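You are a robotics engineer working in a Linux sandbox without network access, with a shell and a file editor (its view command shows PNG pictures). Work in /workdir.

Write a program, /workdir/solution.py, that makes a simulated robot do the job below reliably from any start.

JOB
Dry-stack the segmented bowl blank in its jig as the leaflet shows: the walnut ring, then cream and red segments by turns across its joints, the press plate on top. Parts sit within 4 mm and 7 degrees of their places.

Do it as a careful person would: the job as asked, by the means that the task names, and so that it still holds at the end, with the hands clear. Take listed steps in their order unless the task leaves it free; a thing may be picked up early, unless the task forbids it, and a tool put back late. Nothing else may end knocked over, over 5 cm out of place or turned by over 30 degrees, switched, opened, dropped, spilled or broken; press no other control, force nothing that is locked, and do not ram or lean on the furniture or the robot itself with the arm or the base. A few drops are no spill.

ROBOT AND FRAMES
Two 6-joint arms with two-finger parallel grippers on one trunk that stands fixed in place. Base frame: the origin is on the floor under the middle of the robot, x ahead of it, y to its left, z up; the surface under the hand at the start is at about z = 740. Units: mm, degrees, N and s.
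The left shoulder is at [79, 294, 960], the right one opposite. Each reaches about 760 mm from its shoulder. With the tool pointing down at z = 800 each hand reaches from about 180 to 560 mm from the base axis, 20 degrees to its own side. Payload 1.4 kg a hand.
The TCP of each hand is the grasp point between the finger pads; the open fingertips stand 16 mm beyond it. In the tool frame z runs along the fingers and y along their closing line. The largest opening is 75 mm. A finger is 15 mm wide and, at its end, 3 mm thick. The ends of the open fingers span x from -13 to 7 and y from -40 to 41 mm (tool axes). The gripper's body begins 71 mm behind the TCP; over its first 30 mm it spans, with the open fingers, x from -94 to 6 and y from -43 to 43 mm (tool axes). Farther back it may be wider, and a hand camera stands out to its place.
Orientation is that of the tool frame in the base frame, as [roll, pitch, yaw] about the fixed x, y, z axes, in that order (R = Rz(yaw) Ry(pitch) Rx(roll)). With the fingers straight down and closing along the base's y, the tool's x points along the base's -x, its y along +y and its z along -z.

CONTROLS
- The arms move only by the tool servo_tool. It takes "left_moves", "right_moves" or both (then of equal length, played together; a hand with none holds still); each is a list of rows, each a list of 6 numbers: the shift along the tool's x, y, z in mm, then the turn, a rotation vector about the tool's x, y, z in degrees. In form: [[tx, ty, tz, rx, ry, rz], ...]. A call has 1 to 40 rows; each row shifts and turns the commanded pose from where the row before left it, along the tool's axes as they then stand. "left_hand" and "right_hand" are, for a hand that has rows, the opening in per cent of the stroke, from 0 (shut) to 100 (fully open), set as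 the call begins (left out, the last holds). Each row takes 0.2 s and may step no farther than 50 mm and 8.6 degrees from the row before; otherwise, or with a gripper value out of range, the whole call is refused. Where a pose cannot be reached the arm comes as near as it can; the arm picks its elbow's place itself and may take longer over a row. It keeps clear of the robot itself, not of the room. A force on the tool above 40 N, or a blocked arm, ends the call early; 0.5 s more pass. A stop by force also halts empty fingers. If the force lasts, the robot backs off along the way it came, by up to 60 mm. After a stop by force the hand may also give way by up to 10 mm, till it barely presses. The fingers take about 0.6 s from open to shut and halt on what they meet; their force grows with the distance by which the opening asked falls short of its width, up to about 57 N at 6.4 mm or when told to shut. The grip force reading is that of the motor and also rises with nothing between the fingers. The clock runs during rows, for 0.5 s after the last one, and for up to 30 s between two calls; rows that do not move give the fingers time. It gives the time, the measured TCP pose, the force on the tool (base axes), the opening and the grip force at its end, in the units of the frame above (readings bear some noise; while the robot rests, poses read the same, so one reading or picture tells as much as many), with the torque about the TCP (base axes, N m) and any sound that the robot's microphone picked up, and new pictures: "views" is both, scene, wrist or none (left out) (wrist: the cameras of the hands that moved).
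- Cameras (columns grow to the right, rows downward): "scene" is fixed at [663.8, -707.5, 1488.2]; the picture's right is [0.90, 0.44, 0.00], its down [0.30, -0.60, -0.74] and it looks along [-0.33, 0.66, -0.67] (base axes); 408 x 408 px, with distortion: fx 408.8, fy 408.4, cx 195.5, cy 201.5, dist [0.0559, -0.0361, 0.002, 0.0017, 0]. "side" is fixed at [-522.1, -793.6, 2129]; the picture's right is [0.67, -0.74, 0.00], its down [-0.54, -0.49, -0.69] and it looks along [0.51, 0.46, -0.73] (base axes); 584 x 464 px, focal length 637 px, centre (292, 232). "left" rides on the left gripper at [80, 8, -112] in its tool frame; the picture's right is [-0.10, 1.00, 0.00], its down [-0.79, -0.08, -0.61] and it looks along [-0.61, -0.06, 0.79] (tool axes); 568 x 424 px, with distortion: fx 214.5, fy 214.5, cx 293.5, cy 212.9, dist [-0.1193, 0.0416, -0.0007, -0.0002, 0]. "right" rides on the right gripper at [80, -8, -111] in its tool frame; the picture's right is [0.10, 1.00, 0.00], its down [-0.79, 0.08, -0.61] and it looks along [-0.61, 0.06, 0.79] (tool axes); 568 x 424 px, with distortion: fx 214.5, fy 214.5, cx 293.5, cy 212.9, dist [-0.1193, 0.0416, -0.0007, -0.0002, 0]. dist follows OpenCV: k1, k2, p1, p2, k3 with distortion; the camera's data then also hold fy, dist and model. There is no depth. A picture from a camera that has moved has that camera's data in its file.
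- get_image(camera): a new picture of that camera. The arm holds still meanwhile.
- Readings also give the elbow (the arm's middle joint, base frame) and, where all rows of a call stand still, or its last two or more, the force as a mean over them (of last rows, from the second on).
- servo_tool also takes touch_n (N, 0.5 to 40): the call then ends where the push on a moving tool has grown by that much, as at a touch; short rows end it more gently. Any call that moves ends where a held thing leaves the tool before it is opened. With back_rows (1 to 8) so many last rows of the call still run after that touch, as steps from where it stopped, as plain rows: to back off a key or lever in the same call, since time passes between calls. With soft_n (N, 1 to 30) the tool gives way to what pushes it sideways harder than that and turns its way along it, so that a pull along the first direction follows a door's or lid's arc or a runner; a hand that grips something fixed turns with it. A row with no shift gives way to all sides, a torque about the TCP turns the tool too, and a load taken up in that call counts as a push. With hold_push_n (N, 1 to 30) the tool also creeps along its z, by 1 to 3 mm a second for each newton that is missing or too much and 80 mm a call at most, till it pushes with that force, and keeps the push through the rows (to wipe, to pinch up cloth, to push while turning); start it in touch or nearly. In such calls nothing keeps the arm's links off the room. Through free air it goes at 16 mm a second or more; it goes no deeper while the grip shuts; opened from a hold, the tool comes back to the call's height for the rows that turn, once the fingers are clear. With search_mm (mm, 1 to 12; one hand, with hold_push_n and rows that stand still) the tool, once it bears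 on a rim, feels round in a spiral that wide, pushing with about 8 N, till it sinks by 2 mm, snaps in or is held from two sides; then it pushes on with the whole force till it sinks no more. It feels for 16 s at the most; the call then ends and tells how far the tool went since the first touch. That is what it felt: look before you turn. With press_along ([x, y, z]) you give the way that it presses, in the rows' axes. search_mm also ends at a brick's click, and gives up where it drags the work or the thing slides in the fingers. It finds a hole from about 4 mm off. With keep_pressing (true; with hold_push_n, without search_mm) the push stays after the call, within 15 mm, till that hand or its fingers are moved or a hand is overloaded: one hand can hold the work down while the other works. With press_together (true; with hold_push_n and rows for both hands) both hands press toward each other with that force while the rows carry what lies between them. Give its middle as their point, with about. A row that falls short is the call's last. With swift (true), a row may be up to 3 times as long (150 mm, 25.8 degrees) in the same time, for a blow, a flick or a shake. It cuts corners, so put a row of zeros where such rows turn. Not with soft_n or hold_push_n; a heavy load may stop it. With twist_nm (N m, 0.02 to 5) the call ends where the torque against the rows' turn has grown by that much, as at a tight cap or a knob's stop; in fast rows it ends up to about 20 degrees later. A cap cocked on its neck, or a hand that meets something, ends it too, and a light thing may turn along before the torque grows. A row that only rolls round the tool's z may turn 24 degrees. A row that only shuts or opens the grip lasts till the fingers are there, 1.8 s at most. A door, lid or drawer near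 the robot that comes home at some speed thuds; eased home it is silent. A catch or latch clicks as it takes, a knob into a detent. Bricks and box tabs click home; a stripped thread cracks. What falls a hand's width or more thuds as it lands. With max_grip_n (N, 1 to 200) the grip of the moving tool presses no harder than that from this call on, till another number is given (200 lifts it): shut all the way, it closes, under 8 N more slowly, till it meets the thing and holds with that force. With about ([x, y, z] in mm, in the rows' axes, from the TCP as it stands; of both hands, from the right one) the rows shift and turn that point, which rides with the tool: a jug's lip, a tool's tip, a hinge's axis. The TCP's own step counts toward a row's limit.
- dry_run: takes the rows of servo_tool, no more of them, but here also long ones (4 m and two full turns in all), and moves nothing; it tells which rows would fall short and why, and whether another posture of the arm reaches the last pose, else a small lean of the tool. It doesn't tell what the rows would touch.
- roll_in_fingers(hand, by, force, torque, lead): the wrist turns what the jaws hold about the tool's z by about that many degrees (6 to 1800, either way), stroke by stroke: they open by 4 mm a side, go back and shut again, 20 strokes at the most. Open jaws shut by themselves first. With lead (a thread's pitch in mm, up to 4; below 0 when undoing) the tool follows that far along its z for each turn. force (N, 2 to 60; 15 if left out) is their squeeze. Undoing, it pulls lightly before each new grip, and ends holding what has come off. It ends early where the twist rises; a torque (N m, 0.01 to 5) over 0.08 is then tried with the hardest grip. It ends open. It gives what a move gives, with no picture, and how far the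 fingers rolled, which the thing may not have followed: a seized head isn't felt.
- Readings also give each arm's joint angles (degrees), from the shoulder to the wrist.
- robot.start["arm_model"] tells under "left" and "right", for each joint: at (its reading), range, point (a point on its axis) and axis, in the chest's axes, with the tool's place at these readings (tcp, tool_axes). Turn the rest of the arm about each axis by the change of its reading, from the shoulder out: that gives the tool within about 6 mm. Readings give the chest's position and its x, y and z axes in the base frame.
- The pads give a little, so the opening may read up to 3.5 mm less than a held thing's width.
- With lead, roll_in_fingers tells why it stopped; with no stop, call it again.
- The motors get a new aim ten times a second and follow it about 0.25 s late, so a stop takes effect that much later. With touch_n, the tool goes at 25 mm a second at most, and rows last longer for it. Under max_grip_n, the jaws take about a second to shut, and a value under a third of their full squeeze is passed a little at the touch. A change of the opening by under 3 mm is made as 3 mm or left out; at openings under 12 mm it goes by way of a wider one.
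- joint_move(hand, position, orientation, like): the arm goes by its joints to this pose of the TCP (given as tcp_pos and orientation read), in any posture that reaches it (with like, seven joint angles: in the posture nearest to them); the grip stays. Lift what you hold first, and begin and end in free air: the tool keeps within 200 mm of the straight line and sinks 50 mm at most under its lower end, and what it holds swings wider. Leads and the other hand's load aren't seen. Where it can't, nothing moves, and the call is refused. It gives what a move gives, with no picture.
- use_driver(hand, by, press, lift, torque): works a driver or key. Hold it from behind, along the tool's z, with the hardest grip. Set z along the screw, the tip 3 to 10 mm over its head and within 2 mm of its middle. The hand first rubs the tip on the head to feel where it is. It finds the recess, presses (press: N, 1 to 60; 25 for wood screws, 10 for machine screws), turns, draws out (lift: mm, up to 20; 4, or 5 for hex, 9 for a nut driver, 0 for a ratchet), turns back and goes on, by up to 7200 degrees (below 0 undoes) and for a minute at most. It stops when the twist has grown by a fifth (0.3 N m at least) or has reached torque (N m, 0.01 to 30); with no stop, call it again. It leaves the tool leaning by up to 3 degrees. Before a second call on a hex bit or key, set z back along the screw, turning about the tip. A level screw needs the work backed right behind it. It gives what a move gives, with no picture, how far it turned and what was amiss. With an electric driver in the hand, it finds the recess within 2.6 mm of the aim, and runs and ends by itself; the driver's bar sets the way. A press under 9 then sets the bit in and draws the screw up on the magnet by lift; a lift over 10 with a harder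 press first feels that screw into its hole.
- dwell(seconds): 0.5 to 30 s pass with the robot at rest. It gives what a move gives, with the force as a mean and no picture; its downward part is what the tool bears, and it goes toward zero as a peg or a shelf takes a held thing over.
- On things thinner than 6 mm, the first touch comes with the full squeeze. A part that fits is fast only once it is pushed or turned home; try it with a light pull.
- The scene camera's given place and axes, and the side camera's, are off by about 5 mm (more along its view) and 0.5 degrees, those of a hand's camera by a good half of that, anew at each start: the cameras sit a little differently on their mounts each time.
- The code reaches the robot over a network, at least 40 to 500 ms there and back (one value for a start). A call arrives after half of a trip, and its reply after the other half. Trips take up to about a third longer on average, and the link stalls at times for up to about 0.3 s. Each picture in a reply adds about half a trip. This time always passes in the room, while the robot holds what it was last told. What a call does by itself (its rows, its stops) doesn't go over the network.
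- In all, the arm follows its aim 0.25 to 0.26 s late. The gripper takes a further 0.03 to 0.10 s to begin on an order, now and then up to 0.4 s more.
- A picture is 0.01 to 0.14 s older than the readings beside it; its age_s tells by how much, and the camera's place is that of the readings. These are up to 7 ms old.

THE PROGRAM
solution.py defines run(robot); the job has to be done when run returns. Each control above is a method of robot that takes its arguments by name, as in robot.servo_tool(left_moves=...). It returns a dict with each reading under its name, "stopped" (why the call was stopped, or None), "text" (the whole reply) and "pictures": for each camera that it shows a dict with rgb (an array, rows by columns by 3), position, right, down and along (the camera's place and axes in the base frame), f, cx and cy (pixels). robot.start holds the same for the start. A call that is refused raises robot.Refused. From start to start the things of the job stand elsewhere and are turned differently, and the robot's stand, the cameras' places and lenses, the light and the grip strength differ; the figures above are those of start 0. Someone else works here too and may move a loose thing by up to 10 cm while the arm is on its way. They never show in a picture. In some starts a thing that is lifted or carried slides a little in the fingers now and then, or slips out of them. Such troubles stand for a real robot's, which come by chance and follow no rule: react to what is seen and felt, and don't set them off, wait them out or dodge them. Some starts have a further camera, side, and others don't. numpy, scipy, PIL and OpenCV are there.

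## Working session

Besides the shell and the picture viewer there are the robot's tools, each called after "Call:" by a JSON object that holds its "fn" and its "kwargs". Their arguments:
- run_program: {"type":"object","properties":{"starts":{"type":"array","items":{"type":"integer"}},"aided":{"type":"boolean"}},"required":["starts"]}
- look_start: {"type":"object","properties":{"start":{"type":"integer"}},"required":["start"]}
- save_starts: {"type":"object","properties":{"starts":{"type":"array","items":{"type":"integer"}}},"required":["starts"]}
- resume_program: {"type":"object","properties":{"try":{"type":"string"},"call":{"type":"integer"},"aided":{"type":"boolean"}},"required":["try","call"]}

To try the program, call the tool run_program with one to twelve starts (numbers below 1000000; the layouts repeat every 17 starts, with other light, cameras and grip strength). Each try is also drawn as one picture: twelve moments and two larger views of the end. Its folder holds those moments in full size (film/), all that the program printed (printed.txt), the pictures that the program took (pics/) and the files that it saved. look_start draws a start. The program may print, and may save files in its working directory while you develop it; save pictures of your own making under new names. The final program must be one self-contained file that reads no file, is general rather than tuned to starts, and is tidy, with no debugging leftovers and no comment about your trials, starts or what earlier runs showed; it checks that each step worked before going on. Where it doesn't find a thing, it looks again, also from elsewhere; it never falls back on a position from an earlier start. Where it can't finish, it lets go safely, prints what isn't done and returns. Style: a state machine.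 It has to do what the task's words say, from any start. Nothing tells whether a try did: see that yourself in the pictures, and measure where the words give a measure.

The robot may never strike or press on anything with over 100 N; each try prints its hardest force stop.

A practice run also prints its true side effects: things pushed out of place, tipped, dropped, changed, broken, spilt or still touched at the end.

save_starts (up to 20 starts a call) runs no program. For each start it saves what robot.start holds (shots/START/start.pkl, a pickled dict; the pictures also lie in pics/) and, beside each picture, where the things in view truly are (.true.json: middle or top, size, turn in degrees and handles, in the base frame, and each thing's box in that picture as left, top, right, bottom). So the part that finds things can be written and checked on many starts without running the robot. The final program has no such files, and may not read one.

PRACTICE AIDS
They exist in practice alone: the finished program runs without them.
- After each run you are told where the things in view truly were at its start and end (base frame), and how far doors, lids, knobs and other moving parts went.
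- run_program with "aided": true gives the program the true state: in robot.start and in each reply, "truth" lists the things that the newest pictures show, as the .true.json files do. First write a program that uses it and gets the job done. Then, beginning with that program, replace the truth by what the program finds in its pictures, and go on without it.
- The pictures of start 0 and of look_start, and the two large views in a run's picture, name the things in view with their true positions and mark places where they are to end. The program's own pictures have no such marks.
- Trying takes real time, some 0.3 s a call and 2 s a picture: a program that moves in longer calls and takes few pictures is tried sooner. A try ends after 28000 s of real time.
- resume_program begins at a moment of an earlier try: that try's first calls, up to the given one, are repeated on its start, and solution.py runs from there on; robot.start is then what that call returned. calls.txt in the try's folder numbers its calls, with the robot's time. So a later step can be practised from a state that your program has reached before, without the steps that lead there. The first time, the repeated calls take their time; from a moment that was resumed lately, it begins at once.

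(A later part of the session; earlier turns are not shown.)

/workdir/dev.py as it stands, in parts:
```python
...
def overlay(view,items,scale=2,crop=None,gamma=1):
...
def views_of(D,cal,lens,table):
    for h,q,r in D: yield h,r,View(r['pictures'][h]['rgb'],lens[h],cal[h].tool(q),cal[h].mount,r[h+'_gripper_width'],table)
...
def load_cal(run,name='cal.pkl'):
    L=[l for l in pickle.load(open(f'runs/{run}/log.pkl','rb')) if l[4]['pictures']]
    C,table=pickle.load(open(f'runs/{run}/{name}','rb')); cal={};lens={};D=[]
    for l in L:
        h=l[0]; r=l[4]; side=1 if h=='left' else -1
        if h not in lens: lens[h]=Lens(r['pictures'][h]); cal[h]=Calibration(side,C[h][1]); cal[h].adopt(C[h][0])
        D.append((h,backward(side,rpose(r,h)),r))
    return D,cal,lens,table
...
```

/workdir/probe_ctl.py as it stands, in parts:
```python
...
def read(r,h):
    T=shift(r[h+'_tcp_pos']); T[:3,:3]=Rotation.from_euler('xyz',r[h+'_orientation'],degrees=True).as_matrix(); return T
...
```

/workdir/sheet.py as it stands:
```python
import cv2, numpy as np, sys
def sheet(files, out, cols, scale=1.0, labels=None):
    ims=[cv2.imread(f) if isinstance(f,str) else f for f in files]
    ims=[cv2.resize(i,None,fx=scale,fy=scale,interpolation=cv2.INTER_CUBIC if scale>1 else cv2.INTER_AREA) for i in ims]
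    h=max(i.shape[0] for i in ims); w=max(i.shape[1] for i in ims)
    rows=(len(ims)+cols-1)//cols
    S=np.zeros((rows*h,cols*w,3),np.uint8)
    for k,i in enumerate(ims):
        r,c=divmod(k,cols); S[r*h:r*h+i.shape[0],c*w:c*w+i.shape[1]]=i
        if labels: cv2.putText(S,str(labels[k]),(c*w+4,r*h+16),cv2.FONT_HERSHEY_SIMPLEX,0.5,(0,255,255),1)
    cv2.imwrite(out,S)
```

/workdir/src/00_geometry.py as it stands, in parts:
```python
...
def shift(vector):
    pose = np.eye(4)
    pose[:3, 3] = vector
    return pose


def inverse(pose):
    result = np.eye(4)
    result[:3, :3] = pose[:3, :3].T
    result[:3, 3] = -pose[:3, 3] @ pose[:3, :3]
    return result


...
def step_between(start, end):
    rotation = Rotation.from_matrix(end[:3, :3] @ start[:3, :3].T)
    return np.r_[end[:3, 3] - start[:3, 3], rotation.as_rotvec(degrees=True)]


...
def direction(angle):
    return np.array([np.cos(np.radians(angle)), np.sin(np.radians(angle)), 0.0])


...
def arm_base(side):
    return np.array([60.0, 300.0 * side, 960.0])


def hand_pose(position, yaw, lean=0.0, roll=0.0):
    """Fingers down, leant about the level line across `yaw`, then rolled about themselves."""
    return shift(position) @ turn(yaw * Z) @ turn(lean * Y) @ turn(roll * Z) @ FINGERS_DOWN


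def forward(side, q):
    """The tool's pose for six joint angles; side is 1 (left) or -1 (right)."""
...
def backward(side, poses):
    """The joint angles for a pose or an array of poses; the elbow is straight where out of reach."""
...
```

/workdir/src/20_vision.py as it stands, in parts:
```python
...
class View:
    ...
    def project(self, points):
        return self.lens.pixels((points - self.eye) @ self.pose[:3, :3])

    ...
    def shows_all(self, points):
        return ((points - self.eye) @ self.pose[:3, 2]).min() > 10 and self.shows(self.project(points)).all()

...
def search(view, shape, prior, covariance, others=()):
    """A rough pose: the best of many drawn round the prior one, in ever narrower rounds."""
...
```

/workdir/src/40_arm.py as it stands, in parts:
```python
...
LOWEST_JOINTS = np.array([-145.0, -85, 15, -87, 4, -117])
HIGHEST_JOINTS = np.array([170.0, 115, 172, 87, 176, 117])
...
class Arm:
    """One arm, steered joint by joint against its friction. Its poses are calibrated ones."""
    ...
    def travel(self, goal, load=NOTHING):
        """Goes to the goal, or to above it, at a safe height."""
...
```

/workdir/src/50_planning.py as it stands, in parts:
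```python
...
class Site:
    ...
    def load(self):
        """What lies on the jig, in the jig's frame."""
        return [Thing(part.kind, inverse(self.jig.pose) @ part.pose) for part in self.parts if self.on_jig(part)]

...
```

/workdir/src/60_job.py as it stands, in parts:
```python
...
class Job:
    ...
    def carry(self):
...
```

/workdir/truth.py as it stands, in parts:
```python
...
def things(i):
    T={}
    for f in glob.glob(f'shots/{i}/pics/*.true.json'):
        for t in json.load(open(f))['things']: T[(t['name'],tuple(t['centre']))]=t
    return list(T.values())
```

```bash
cd /workdir && grep -v '^ *$' runs/012_start12/printed.txt | cut -c1-700; python - <<'E'
import pickle,re
o=pickle.load(open('/workdir/runs/012_start12/dry.pkl','rb'))
last=None
for z,y,yaw,lean,t in o:
    m=re.search(r'row (\d+): ([^;]*); short by ([\d.]+)',t)
    s='ok' if not m else f"{300-20*(int(m[1])-7)+float(m[3]):.0f}{'' if 'body' in m[2] else '('+m[2][-14:]+')'}"
    if last!=(z,y): print(f'\n{z} {y:4d}',end=': '); last=(z,y)
    print(f'{yaw:.0f}:{s}',end='  ')
E
```

```text
{'stopped': None, 'text': 'left hand would fall short: row 3, 4, 5, 6, 7, 8, 9, 10, 11, 12, 13, 14, 15, 16 (row 3: the arm would meet the other arm; short by 3.0 mm and 1.0 degrees; no clear posture reaches the last pose from here)', 'left hand would fall short': 'row 3, 4, 5, 6, 7, 8, 9, 10, 11, 12, 13, 14, 15, 16 (row 3: the arm would meet the other arm; short by 3.0 mm and 1.0 degrees; no clear posture reaches the last pose from here)', 'pictures': {}}
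{'stopped': None, 'text': 'left hand would fall short: row 3 (row 3: the arm would meet the other arm; short by 3.0 mm and 1.0 degrees; no clear posture reaches the last pose from here; it does with the tool turned by [-5.0, 14.0, 0.0] degrees about the base axes)', 'left hand would fall short': 'row 3 (row 3: the arm would meet the other arm; short by 3.0 mm and 1.0 degrees; no clear posture reaches the last pose from here; it does with the tool turned by [-5.0, 14.0, 0.0] degrees about the base axes)', 'pictures': {}}

762  -80: -166:383( the other arm)  -136:384( the other arm)  -101:411( the other arm)  -66:398( the other arm)  -31:385( the other arm)  4:373( the other arm)  34:368( the other arm)  
762    0: -160:389( the other arm)  -130:381( the other arm)  -95:380( the other arm)  -60:368( the other arm)  -25:365( the other arm)  10:353( the other arm)  40:334( the other arm)  
762   80: -152:349( the other arm)  -122:351( the other arm)  -87:329( the other arm)  -52:327( the other arm)  -17:215( the other arm)  18:190  48:214  
762  160: -139:274  -109:252  -74:226  -39:210  -4:177  31:200  61:220  
762  240: -119:264  -89:226  -54:220  -19:199  16:198  51:216  81:226  
762  320: -93:232  -63:223  -28:200  7:206  42:210  77:225  107:250  
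762  400: -70:224  -40:209  -5:177  30:190  65:223  100:233  130:271  
762  480: -53:208  -23:195  12:159  47:ok  82:ok  117:ok  147:206  
762  560: -43:ok  -13:ok  22:ok  57:ok  92:ok  127:ok  157:ok  
800  -80: -166:412( the other arm)  -136:383( the other arm)  -101:409( the other arm)  -66:397( the other arm)  -31:384( the other arm)  4:373( the other arm)  34:370( the other arm)  
800    0: -160:368( the other arm)  -130:379( the other arm)  -95:379( the other arm)  -60:369( the other arm)  -25:373( the other arm)  10:349( the other arm)  40:340( the other arm)  
800   80: -152:355( the other arm)  -122:353( the other arm)  -87:339( the other arm)  -52:325( the other arm)  -17:274( the other arm)  18:190  48:214  
800  160: -139:274  -109:252  -74:225  -39:209  -4:177  31:200  61:220  
800  240: -119:262  -89:226  -54:220  -19:205  16:188  51:215  81:225  
800  320: -93:232  -63:223  -28:200  7:216  42:210  77:225  107:248  
800  400: -70:224  -40:209  -5:177  30:190  65:221  100:232  130:271  
800  480: -53:206  -23:195  12:159  47:ok  82:ok  117:ok  147:204  
800  560: -43:ok  -13:ok  22:ok  57:ok  92:ok  127:ok  157:ok  
```

```bash
cd /workdir && cat src/00_geometry.py src/10_shapes.py src/20_vision.py src/30_calibration.py src/40_arm.py > solution.py && cat >> solution.py <<'E'
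import re, pickle
def run(robot):
    out=[]; arms=[Arm(robot,n) for n in('left','right')]; rng=np.random.default_rng(1)
    def park(a,az): a.travel(hand_pose(arm_base(a.side)+250*direction(az*a.side)+20*Z,az*a.side))
    def test(a,G,step,tag):
        q1=backward(a.side,G)
        P=[forward(a.side,q) for q in np.linspace(a.aim,q1,8)]+[shift(step*k)@G for k in range(1,34)]
        rows=[step_between(np.eye(4),inverse(p)@b).tolist() for p,b in zip(P,P[1:])]
        try: t=robot.dry_run(**{a.name+'_moves':rows})['text']
        except robot.Refused as e: return
        m=re.search(r'\(row (\d+): ([^;]*);',t)
        out.append((tag,a.side,P,int(m[1]) if m else None,m[2] if m else t))
    for a in arms: park(a,25)
    for a,b in(arms,arms[::-1]):
        for az in (25,60):
            park(b,az); park(a,0)
            n=0
            while n<(100 if az==25 else 700):
                far=az==25 or n<100
                p=np.array([rng.uniform(250,480),-a.side*rng.uniform(30,130),rng.uniform(760,880)]) if far else np.array([320,a.side*rng.uniform(-150,560),rng.uniform(755,900)])
                G=hand_pose(p,rng.uniform(-180,180),rng.uniform(-35,35)*(n%2)); step=np.array([0,-a.side*5.,0] if far else [-5.,0,0])
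                q=backward(a.side,np.array([G,shift(step*(10 if far else 25))@G]))
                if (q<LOWEST_JOINTS).any() or (q>HIGHEST_JOINTS).any() or q[:,2].min()<20: continue
                test(a,G,step,(az,far,b.q.copy())); n+=1
    pickle.dump(out,open('dry.pkl','wb')); print(' '*3000)
E
```

```text
(no output)
```

Call:
{"fn": "run_program", "kwargs": {"starts": [12]}}

```text
start 12: the program ran to its end; ended at 187 s after 1610 calls; force stops 0; side effects: none; picture: runs/013_start12/film.png
truly, at the start (base frame, mm): ring jig middle [315.0, 97.0, 779.0], turned 41.0 degrees; walnut segment middle [220.0, 329.0, 758.0], turned -95.0 degrees; walnut segment middle [234.0, 397.0, 758.0], turned -153.0 degrees; walnut segment middle [223.0, 478.0, 758.0], turned 40.0 degrees; walnut segment middle [280.0, 323.0, 758.0], turned -100.0 degrees; walnut segment middle [289.0, 412.0, 758.0], turned -93.0 degrees; walnut segment middle [298.0, 502.0, 758.0], turned -99.0 degrees; walnut segment middle [344.0, 316.0, 758.0], turned -92.0 degrees; walnut segment middle [414.0, 347.0, 758.0], turned -87.0 degrees; maple segment middle [232.0, -193.0, 758.0], turned 3.0 degrees; padauk segment middle [236.0, -273.0, 758.0], turned 163.0 degrees; maple segment middle [307.0, -110.0, 758.0], turned -82.0 degrees; padauk segment middle [311.0, -214.0, 758.0], turned -88.0 degrees; maple segment middle [371.0, -107.0, 758.0], turned -94.0 degrees; padauk segment middle [375.0, -211.0, 758.0], turned -87.0 degrees; maple segment middle [456.0, -91.0, 758.0], turned -114.0 degrees
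truly, at the end (base frame, mm): ring jig middle [315.0, 97.0, 779.0], turned 41.0 degrees; walnut segment middle [220.0, 329.0, 758.0], turned -95.0 degrees; walnut segment middle [234.0, 397.0, 758.0], turned -153.0 degrees; walnut segment middle [223.0, 478.0, 758.0], turned 40.0 degrees; walnut segment middle [280.0, 323.0, 758.0], turned -100.0 degrees; walnut segment middle [289.0, 412.0, 758.0], turned -93.0 degrees; walnut segment middle [298.0, 502.0, 758.0], turned -99.0 degrees; walnut segment middle [344.0, 316.0, 758.0], turned -92.0 degrees; walnut segment middle [414.0, 347.0, 758.0], turned -87.0 degrees; maple segment middle [232.0, -193.0, 758.0], turned 3.0 degrees; padauk segment middle [236.0, -273.0, 758.0], turned 163.0 degrees; maple segment middle [307.0, -110.0, 758.0], turned -82.0 degrees; padauk segment middle [311.0, -214.0, 758.0], turned -88.0 degrees; maple segment middle [371.0, -107.0, 758.0], turned -94.0 degrees; padauk segment middle [375.0, -211.0, 758.0], turned -87.0 degrees; maple segment middle [456.0, -91.0, 758.0], turned -114.0 degrees
```

```bash
cd /workdir && cat > body0.py <<'E'
from dev import *
import collections
o=pickle.load(open('runs/013_start12/dry.pkl','rb'))
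print(collections.Counter((t[0],t[1],why[:45],None if r is None else r<=8) for t,s,P,r,why in o))
import matplotlib; matplotlib.use('Agg'); import matplotlib.pyplot as plt
D=[(s,P[r-1],P[r]) for t,s,P,r,why in o if r and r>8 and 'body' in why]
pickle.dump(D,open('/tmp/body.pkl','wb'))
f,ax=plt.subplots(2,2,figsize=(14,10))
for k,zz in enumerate((-60,-166)):
    W=np.array([carry(a,np.array([-44,0,zz]))*[1,s,1] for s,a,b in D])
    plt.colorbar(ax[k,0].scatter(W[:,1],W[:,0],c=W[:,2],s=9,cmap='jet')); ax[k,0].grid()
    plt.colorbar(ax[k,1].scatter(W[:,0],W[:,2],c=W[:,1],s=9,cmap='jet')); ax[k,1].grid()
plt.tight_layout(); plt.savefig('v/a.png',dpi=80)
E
python body0.py
```

```text
Counter({(60, False, "the arm would meet the robot's body", False): 938, (60, False, 'every row is in reach', None): 261, (25, True, 'joint 4 at its end (1 is at the shoulder)', False): 86, (25, True, "the arm can't take that pose from this postur", False): 78, (60, True, "the arm can't take that pose from this postur", False): 76, (60, True, 'joint 4 at its end (1 is at the shoulder)', False): 76, (60, True, "the arm would meet the robot's body", True): 15, (25, True, "the arm would meet the robot's body", True): 13, (60, True, 'the arm is stretched', False): 12, (60, True, 'every row is in reach', None): 11, (25, True, 'the arm is stretched', False): 7, (25, True, 'every row is in reach', None): 7, (25, True, 'joint 6 at its end (1 is at the shoulder)', False): 6, (60, True, 'joint 6 at its end (1 is at the shoulder)', False): 6, (60, True, 'joint 4, 6 at its end (1 is at the shoulder)', False): 4, (25, True, 'joint 4, 6 at its end (1 is at the shoulder)', False): 3, (60, False, 'joint 6 at its end (1 is at the shoulder)', False): 1})Traceback (most recent call last):
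  File "/workdir/body0.py", line 5, in <module>
    import matplotlib; matplotlib.use('Agg'); import matplotlib.pyplot as plt
    ^^^^^^^^^^^^^^^^^
ModuleNotFoundError: No module named 'matplotlib'
```

```bash
cd /workdir && cat > body0.py <<'E'
from dev import *
o=pickle.load(open('runs/013_start12/dry.pkl','rb'))
D=[(s,P[r-1],P[r]) for t,s,P,r,why in o if r and r>8 and 'body' in why]
def sc(x,y,c,xr,yr,title):
    im=np.full((450,600,3),255,np.uint8); col=cv2.applyColorMap((255*(c-c.min())/np.ptp(c)).astype(np.uint8),cv2.COLORMAP_JET)[:,0]
    f=lambda a,b:(int(30+(a-xr[0])/(xr[1]-xr[0])*560),int(420-(b-yr[0])/(yr[1]-yr[0])*400))
    for a in range(xr[0],xr[1]+1,50): cv2.line(im,f(a,yr[0]),f(a,yr[1]),(220,)*3); cv2.putText(im,str(a),(f(a,0)[0]-10,440),0,.35,(0,0,0))
    for b in range(yr[0],yr[1]+1,25): cv2.line(im,f(xr[0],b),f(xr[1],b),(220,)*3); cv2.putText(im,str(b),(0,f(0,b)[1]),0,.35,(0,0,0))
    for a,b,k in zip(x,y,col): cv2.circle(im,f(a,b),2,k.tolist(),-1)
    cv2.putText(im,f'{title} c {c.min():.0f}..{c.max():.0f}',(40,14),0,.5,(0,0,0)); return im
R=[]
for zz in(-60,-166):
    W=np.array([carry(a,np.array([-44,0,zz]))*[1,s,1] for s,a,b in D])
    R.append(np.hstack([sc(W[:,1],W[:,0],W[:,2],(-200,600),(125,350),f'{zz} x vs y'),sc(W[:,0],W[:,2],W[:,1],(100,350),(775,1100),'z vs x')]))
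cv2.imwrite('v/a.png',np.vstack(R))
E
python body0.py
```

```text
(no output)
```

View /workdir/v/a.png

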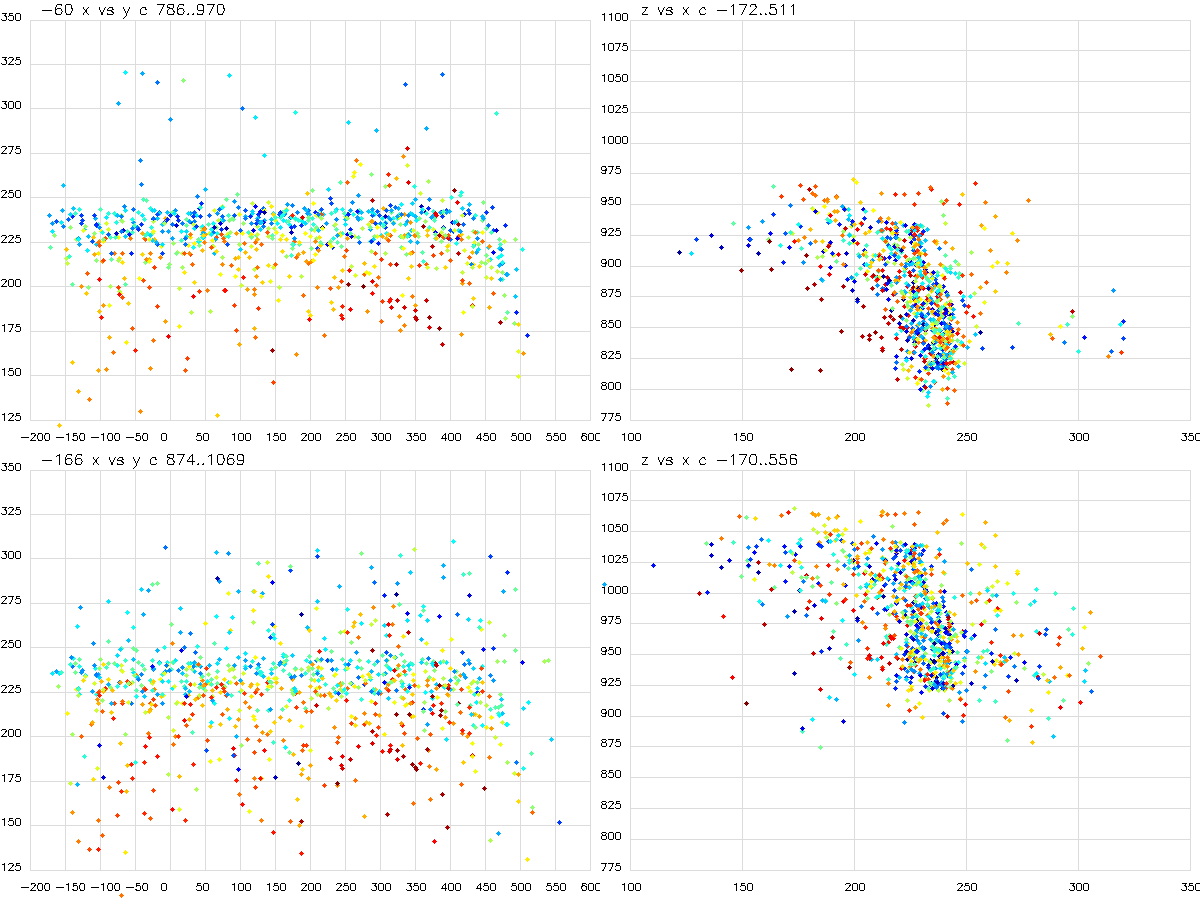

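```bash
cd /workdir && cat > body1.py <<'E'
from dev import *
o=pickle.load(open('runs/013_start12/dry.pkl','rb'))
D=[(s,P[r-1],P[r],r) for t,s,P,r,why in o if r and r>8 and 'body' in why]
S=np.array([d[0] for d in D]); T=np.array([(d[1]+d[2])/2 for d in D]); rr=np.array([d[3] for d in D])
def gaps(u,T):
    cx,cz,L=u[:3]; H=u[3:].reshape(-1,4)
    p=np.einsum('nij,kj->nki',T[:,:3,:3],H[:,:3])+T[:,None,:3,3]
    return np.sqrt((p[...,0]-cx)**2+(p[...,2]-cz)**2+np.maximum(np.abs(p[...,1])-L,0)**2)-H[:,3]
rng=np.random.default_rng(0)
for K in(1,2,3,4):
    best=None
    for it in range(12):
        u=np.r_[80,825,400,np.c_[rng.normal([-30,0,-70],[35,20,45],(K,3)),np.full(K,140)].ravel()]
        r=least_squares(lambda u:gaps(u,T).min(1),u,loss='cauchy',f_scale=2)
        if best is None or r.cost<best.cost: best=r
    g=gaps(best.x,T); print(K,best.x[:3].round(0),best.x[3:].reshape(-1,4).round(0).tolist(),np.bincount(g.argmin(1)),np.percentile(g.min(1),[1,10,50,90,95,99]).round(1))
g=g.min(1)
for i in np.flatnonzero(np.abs(g)>6)[:25]: print(S[i],rr[i],g[i].round(0),T[i,:3,3].round(0),backward(S[i],T[i]).round(0))
E
python body1.py
```

```text
1 [ 95. 840. 391.] [[-38.0, 0.0, -59.0, 140.0]] [938] [-37.7 -16.1  -0.3  13.8  23.9  59.1]
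2 [151. 840. 422.] [[-39.0, -0.0, -66.0, 85.0], [-14.0, 0.0, 1.0, 58.0]] [538 400] [-24.1 -13.   -0.3   8.3  20.   58. ]
3 [107. 828. 408.] [[-42.0, 0.0, -80.0, 131.0], [-5.0, -31.0, -6.0, 78.0], [-3.0, 32.0, 3.0, 73.0]] [482 226 230] [-19.7  -9.5  -0.    8.3  20.8  61.3]
4 [ 96. 827. 408.] [[-3.0, -53.0, -47.0, 79.0], [-4.0, -33.0, -1.0, 85.0], [-46.0, 4.0, -83.0, 140.0], [-3.0, 33.0, -1.0, 85.0]] [134 194 357 253] [-19.4  -7.5   0.2   9.5  19.5  66.1]
1 36 -10.0 [178. -11. 765.] [ 63.  35. 112.  33.  90.  55.]
1 27 -8.0 [222. 352. 773.] [-36.  14. 148.  25.  83.  47.]
1 30 10.0 [208. 201. 854.] [ 29. -41. 163.  26.  81. -14.]
1 32 14.0 [198. 260. 807.] [  9.  -4. 152.  32.  90.  22.]
1 19 10.0 [262.   4. 782.] [ 59.  32. 110.  37.  82. -81.]
1 13 -19.0 [292. 199. 772.] [  52.   21.  159.  -10.  122. -108.]
1 21 7.0 [252. 250. 794.] [  3.  -2. 154.  27.  90. 112.]
1 26 -13.0 [228. 197. 759.] [  7.  11. 161.   6.  77.  98.]
1 29 8.0 [212.  66. 773.] [ 48.  20. 134.  26.  90.  95.]
1 27 12.0 [222. -48. 792.] [ 65.  37.  99.  49. 103. 112.]
1 29 7.0 [212. -86. 771.] [ 63.  41.  99.  40.  90. 112.]
1 36 -9.0 [178. 105. 836.] [ 49.   4. 135.  41.  90.  64.]
1 33 9.0 [192. 507. 848.] [ -33.   -5.  150.   28.  113. -107.]
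1 31 41.0 [202. 283. 898.] [  3. -16. 137.  59.  90.  12.]
1 35 6.0 [182. -79. 870.] [67. 37. 80. 63. 90. 50.]
1 31 19.0 [202. 312. 897.] [-23. -31. 146.  65.  90.  98.]
1 26 9.0 [228. 190. 838.] [ 53.  22. 124.  56. 106. -35.]
1 16 -17.0 [ 278. -110.  809.] [  73.   46.   84.   46.  107. -100.]
1 25 7.0 [232. 215. 845.] [ 53.  22. 126.  57. 112. -37.]
1 24 -9.0 [238. 358. 765.] [-31.  10. 152.  18.  90.  70.]
1 35 -21.0 [ 182. -130.  855.] [  80.   41.   77.   62.   90. -100.]
1 19 6.0 [262. 315. 844.] [-40.   5. 146.  39.  60.  70.]
1 16 13.0 [278. 214. 834.] [ 49.  10. 140.  36. 115. -76.]
1 13 72.0 [292. -26. 760.] [ 56.  41. 101.  34. 109.  77.]
1 33 7.0 [192. 113. 872.] [ 44.  -3. 133.  50.  90.  80.]
```

```bash
cd /workdir && cat > body2.py <<'E'
exec(open('body0.py').read().split('R=[]')[0])
D=[(s,P[r-1],P[r],r) for t,s,P,r,why in o if r and r>8 and 'body' in why]
S=np.array([d[0] for d in D]); T=np.array([(d[1]+d[2])/2 for d in D]); Q=np.array([backward(s,t) for s,t in zip(S,T)])
p=T[:,:3,:3]@[-38,0,-59.]+T[:,:3,3]; g=np.sqrt((p[:,0]-95)**2+(p[:,2]-840)**2+np.maximum(np.abs(p[:,1])-391,0)**2)-140
yaw=np.degrees(np.arctan2(-T[:,1,0],-T[:,0,0])); lean=np.degrees(np.arcsin(-T[:,0,2]))
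im=[sc(p[:,1],g,p[:,2],(-500,500),(-50,75),'g vs y'),sc(yaw*S,g,p[:,2],(-200,200),(-50,75),'g vs yaw (z)'),sc(p[:,2],g,np.abs(yaw),(750,1000),(-50,75),'g vs z (|yaw|)'),sc(lean*3,g,np.abs(yaw),(-150,150),(-50,75),'g vs 3*lean out (|yaw|)')]
cv2.imwrite('v/a.png',np.vstack([np.hstack(im[:2]),np.hstack(im[2:])]))
E
python body2.py; sed -n 1,25p truth.py
```

```text
import json,glob
def things(i):
    T={}
    for f in glob.glob(f'shots/{i}/pics/*.true.json'):
        for t in json.load(open(f))['things']: T[(t['name'],tuple(t['centre']))]=t
    return list(T.values())
```

View /workdir/v/a.png

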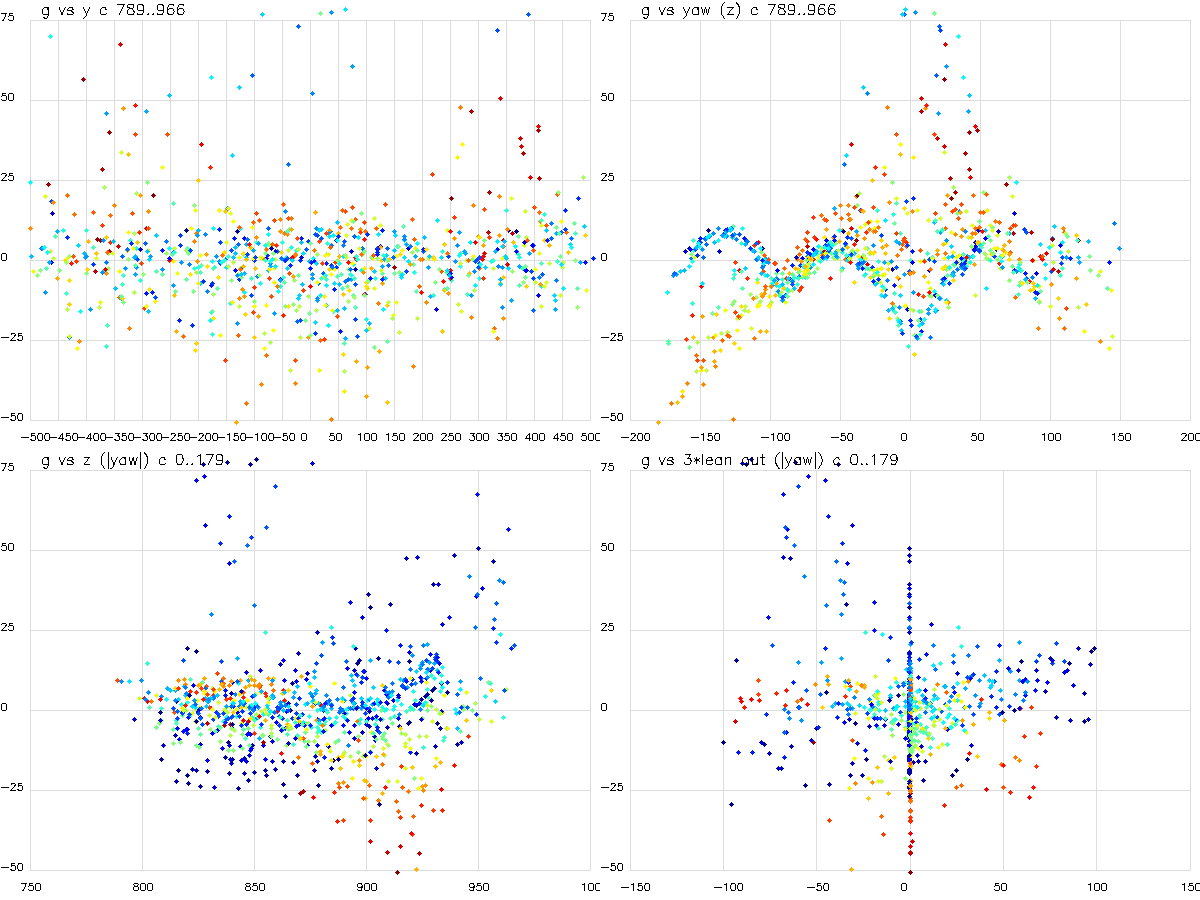

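```bash
cd /workdir && python - <<'E'
from truth import things
for i in range(17):
    print(i,[(t['name'][0],int(t['centre'][0]),int(t['centre'][1]),int(t['yaw'])) for t in things(i) if t['centre'][0]<245])
E
```

```text
0 []
1 [('w', 210, 308, -108)]
2 []
3 [('w', 203, 318, -55), ('w', 236, 452, 67), ('w', 223, 552, 37), ('m', 243, -24, 149), ('p', 230, -168, 55)]
4 [('m', 224, -112, -109)]
5 []
6 [('w', 216, 355, -94), ('w', 223, 445, -100), ('w', 230, 535, -93), ('m', 234, -129, -9), ('p', 217, -246, 157)]
7 []
8 []
9 [('w', 193, 368, -151), ('w', 230, 448, -95), ('w', 214, 509, -171), ('m', 198, -111, -99), ('p', 184, -198, 34)]
10 []
11 []
12 [('w', 220, 329, -95), ('w', 234, 397, -153), ('w', 223, 478, 40), ('m', 232, -193, 3), ('p', 236, -273, 163)]
13 []
14 []
15 [('w', 189, 325, 29), ('w', 224, 436, -99), ('w', 230, 526, -92), ('m', 198, -107, 125), ('p', 183, -205, 52)]
16 []
```

```bash
cd /workdir && cat > body3.py <<'E'
exec(open('body0.py').read().split('R=[]')[0])
D=[(s,P[r-1],P[r],r) for t,s,P,r,why in o if r and r>8 and 'body' in why]
S=np.array([d[0] for d in D]); T=np.array([(d[1]+d[2])/2 for d in D]); Q=np.array([backward(s,t) for s,t in zip(S,T)])
names='xf zt L m x0 x1 w z0 z1 cx cz cr R zb fw fx0 fx1'.split()
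def gaps(u,T):
    xf,zt,L,m,x0,x1,w,z0,z1,cx,cz,cr,R,zb,fw,fx0,fx1=u
    B=np.array([[x,y,z] for x in np.linspace(x0,x1,5) for y in np.linspace(-w,w,3) for z in np.linspace(z0,z1,5)])
    Fg=np.array([[x,y,16] for x in(fx0,fx1) for y in(-fw,fw)])
    Fg=np.vstack([Fg*(1-t)+t*np.array([[x,y,z1] for x in(x0,x1) for y in(-w,w)]) for t in(0,.25,.5,.75)])
    out=[]
    for H,r in((B,0),(Fg,0),(np.array([[cx,0,cz]]),cr)):
        p=np.einsum('nij,kj->nki',T[:,:3,:3],H)+T[:,None,:3,3]
        d=np.stack([p[...,0]-xf,p[...,2]-zt,np.abs(p[...,1])-L],-1)
        out.append((np.linalg.norm(np.maximum(d,0),axis=-1)+np.minimum(d.max(-1),0)).min(1)-m-r)
        out.append(np.maximum(np.hypot(p[...,0]-60,np.abs(p[...,1])-300)-R,zb-p[...,2]).min(1)-r)
    return np.array(out).T
if __name__=='__main__':
  rng=np.random.default_rng(0); u0=np.array([150,840,400,25,-95,8,45,-100,-52,88,-122,15,50,900,40,-13,7.]); sd=np.array([25,20,20,15,5,5,5,15,15,10,10,10,15,20,5,5,5.])
  res=[]
  for it in range(8):
    r=least_squares(lambda u:np.r_[gaps(u,T).min(1),(u-u0)/sd],u0+sd*rng.standard_normal(len(u0))*.7,loss='cauchy',f_scale=2,max_nfev=40); res.append((r.cost,r.x))
  res.sort(key=lambda r:r[0])
  for c,u in res[:3]:
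    g=gaps(u,T); print(round(c),dict(zip(names,u.round(0).tolist())),np.bincount(g.argmin(1)),np.percentile(g.min(1),[1,10,50,90,95,99]).round(1))
  u=res[0][1]; pickle.dump(u,open('/tmp/u.pkl','wb')); g=gaps(u,T); k=g.argmin(1); g=g.min(1)
  for i in np.flatnonzero(np.abs(g)>10)[:16]: print(S[i],k[i],g[i].round(0),T[i,:3,3].round(0),carry(T[i],np.array([88,0,-122.])).round(0),Q[i].round(0))
E
python body3.py
```

```text
1385 {'xf': 152.0, 'zt': 853.0, 'L': 429.0, 'm': 13.0, 'x0': -90.0, 'x1': 4.0, 'w': 59.0, 'z0': -52.0, 'z1': -63.0, 'cx': 81.0, 'cz': -122.0, 'cr': 12.0, 'R': 68.0, 'zb': 919.0, 'fw': 38.0, 'fx0': 1.0, 'fx1': 4.0} [360  22 467   0  28  61] [-12.6  -3.2  -0.    2.9   4.1   8.3]
1390 {'xf': 151.0, 'zt': 853.0, 'L': 428.0, 'm': 13.0, 'x0': -90.0, 'x1': 4.0, 'w': 59.0, 'z0': -53.0, 'z1': -63.0, 'cx': 89.0, 'cz': -119.0, 'cr': 8.0, 'R': 63.0, 'zb': 912.0, 'fw': 38.0, 'fx0': 1.0, 'fx1': 4.0} [359  19 476   0  29  55] [-8.9 -3.   0.   3.2  4.7  9.8]
1390 {'xf': 151.0, 'zt': 853.0, 'L': 428.0, 'm': 13.0, 'x0': -90.0, 'x1': 4.0, 'w': 59.0, 'z0': -53.0, 'z1': -63.0, 'cx': 89.0, 'cz': -119.0, 'cr': 8.0, 'R': 63.0, 'zb': 912.0, 'fw': 38.0, 'fx0': 1.0, 'fx1': 4.0} [358  19 477   0  29  55] [-8.8 -3.   0.   3.2  4.7 10. ]
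1 5 -11.0 [202. 283. 898.] [ 115.  270. 1020.] [  3. -16. 137.  59.  90.  12.]
1 5 10.0 [238. 404. 876.] [145. 305. 942.] [-26. -28. 151.  30. 100.  18.]
1 4 10.0 [198. 284. 766.] [113. 257. 888.] [  1.   6. 156.  17.  90.  18.]
1 0 10.0 [188. 425. 784.] [ 92. 379. 891.] [-43.   1. 153.  17.  87. -17.]
1 5 -10.0 [178. 391. 898.] [ 100.  348. 1020.] [-36. -15. 136.  59.  90.  -7.]
1 5 11.0 [212. 361. 832.] [145. 304. 954.] [-26.  -3. 144.  39.  90.  15.]
1 5 -17.0 [172. 300. 899.] [  99.  253. 1022.] [ -9. -25. 143.  63.  90.  24.]
1 2 -11.0 [172. 393. 759.] [114. 374. 896.] [-32.  20. 145.  26.  93. -14.]
1 5 -14.0 [158. 161. 892.] [121. 286. 967.] [ 51. -36. 150.  43.  81. -21.]
1 5 -17.0 [188. 278. 859.] [113. 325. 981.] [ 16. -16. 147.  49.  90. -17.]
1 2 -22.0 [162.  95. 768.] [155.  97. 918.] [ 46.  45. 111.  52.  73.  29.]
1 5 -19.0 [172. 348. 868.] [ 85. 352. 990.] [-16. -19. 147.  53.  90. -19.]
1 2 11.0 [ 188. -143.  885.] [ 195. -142. 1035.] [ 90.  53.  60.  74. 122. -76.]
1 5 -17.0 [182. 321. 856.] [ 98. 346. 978.] [ -3. -17. 149.  49.  90. -20.]
1 5 -10.0 [198. 362. 891.] [ 118.  325. 1013.] [-25. -14. 137.  56.  90.   0.]
-1 2 -17.0 [ 168. -118.  775.] [ 152. -114.  925.] [ 34.  33. 129.  39.  69.  44.]
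```

```bash
cd /workdir
cat find0.py
```

```text
from dev import *
import sys
for st in map(int,sys.argv[1:]):
    D,cal,lens,table=load_cal(f'008_start{st}')
    n={'left':0,'right':0}; TT={}; V=[]
    for h,q,r in D:
        for t in r['truth']:
            if t['name']!='ring jig': TT[tuple(t['centre'])]=t
    for h,r,v in views_of(D,cal,lens,table):
        n[h]+=1
        if 5<n[h]<=9: V.append(v)
    out=f'{st}:'; E=[]
    for kind in('walnut','cream','red'):
        t0=time.time(); F=find_segments(V,kind,[],[table+17]); dt=time.time()-t0; out+=f' {kind} {len(F)} ({dt:.0f}s) m>{min(f.merit for f in F):.2f}'
        for f in F:
            c=[t for t in TT.values() if KIND[t['name']]==kind]; t=min(c,key=lambda t:np.linalg.norm(t['centre']-f.position))
            e=f.position-t['centre']; ey=(heading(f.pose[:3,0])-t['yaw'])%360-180
            if np.linalg.norm(e)>6 or abs(ey)>6 or abs(f.tilt-t['tilt'])>6: out+=f'\n     {kind} m{f.merit:.2f} {f.position.round()} {e.round()} yaw{ey:.0f} tilt{f.tilt:.0f}/{t["tilt"]}\n'
            else: E.append([*e,ey,f.tilt-t['tilt']])
    print(out,np.mean(E,0),np.std(E,0))
```

```bash
cd /workdir && cat > cream0.py <<'E'
from dev import *
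rows=[]
for st,pos in((4,[224,-112,760]),(9,[198,-111,758]),(9,[330,-110,758])):
    D,cal,lens,table=load_cal(f'008_start{st}'); n={'left':0,'right':0}; V=[]
    for h,r,v in views_of(D,cal,lens,table):
        n[h]+=1
        if 5<n[h]<=9 and v.shows_all(np.array([pos],float)): V.append(v)
    V.sort(key=lambda v:np.linalg.norm(v.eye-pos)); ims=[]
    for v in V[:2]:
        c=v.project(np.array(pos,float)); r=60; o=np.clip(c.round().astype(int)-r,0,[568-2*r,424-2*r])
        ims+=[overlay(v,[],3,(c,r)),cv2.cvtColor(cv2.resize((255*v.tints['cream'][o[1]:o[1]+2*r,o[0]:o[0]+2*r]).astype(np.uint8),None,fx=3,fy=3),cv2.COLOR_GRAY2BGR)]
    rows.append(np.hstack((ims+[0*ims[0]]*4)[:4]))
cv2.imwrite('v/a.png',np.vstack(rows))
E
python cream0.py
```

```text
(no output)
```

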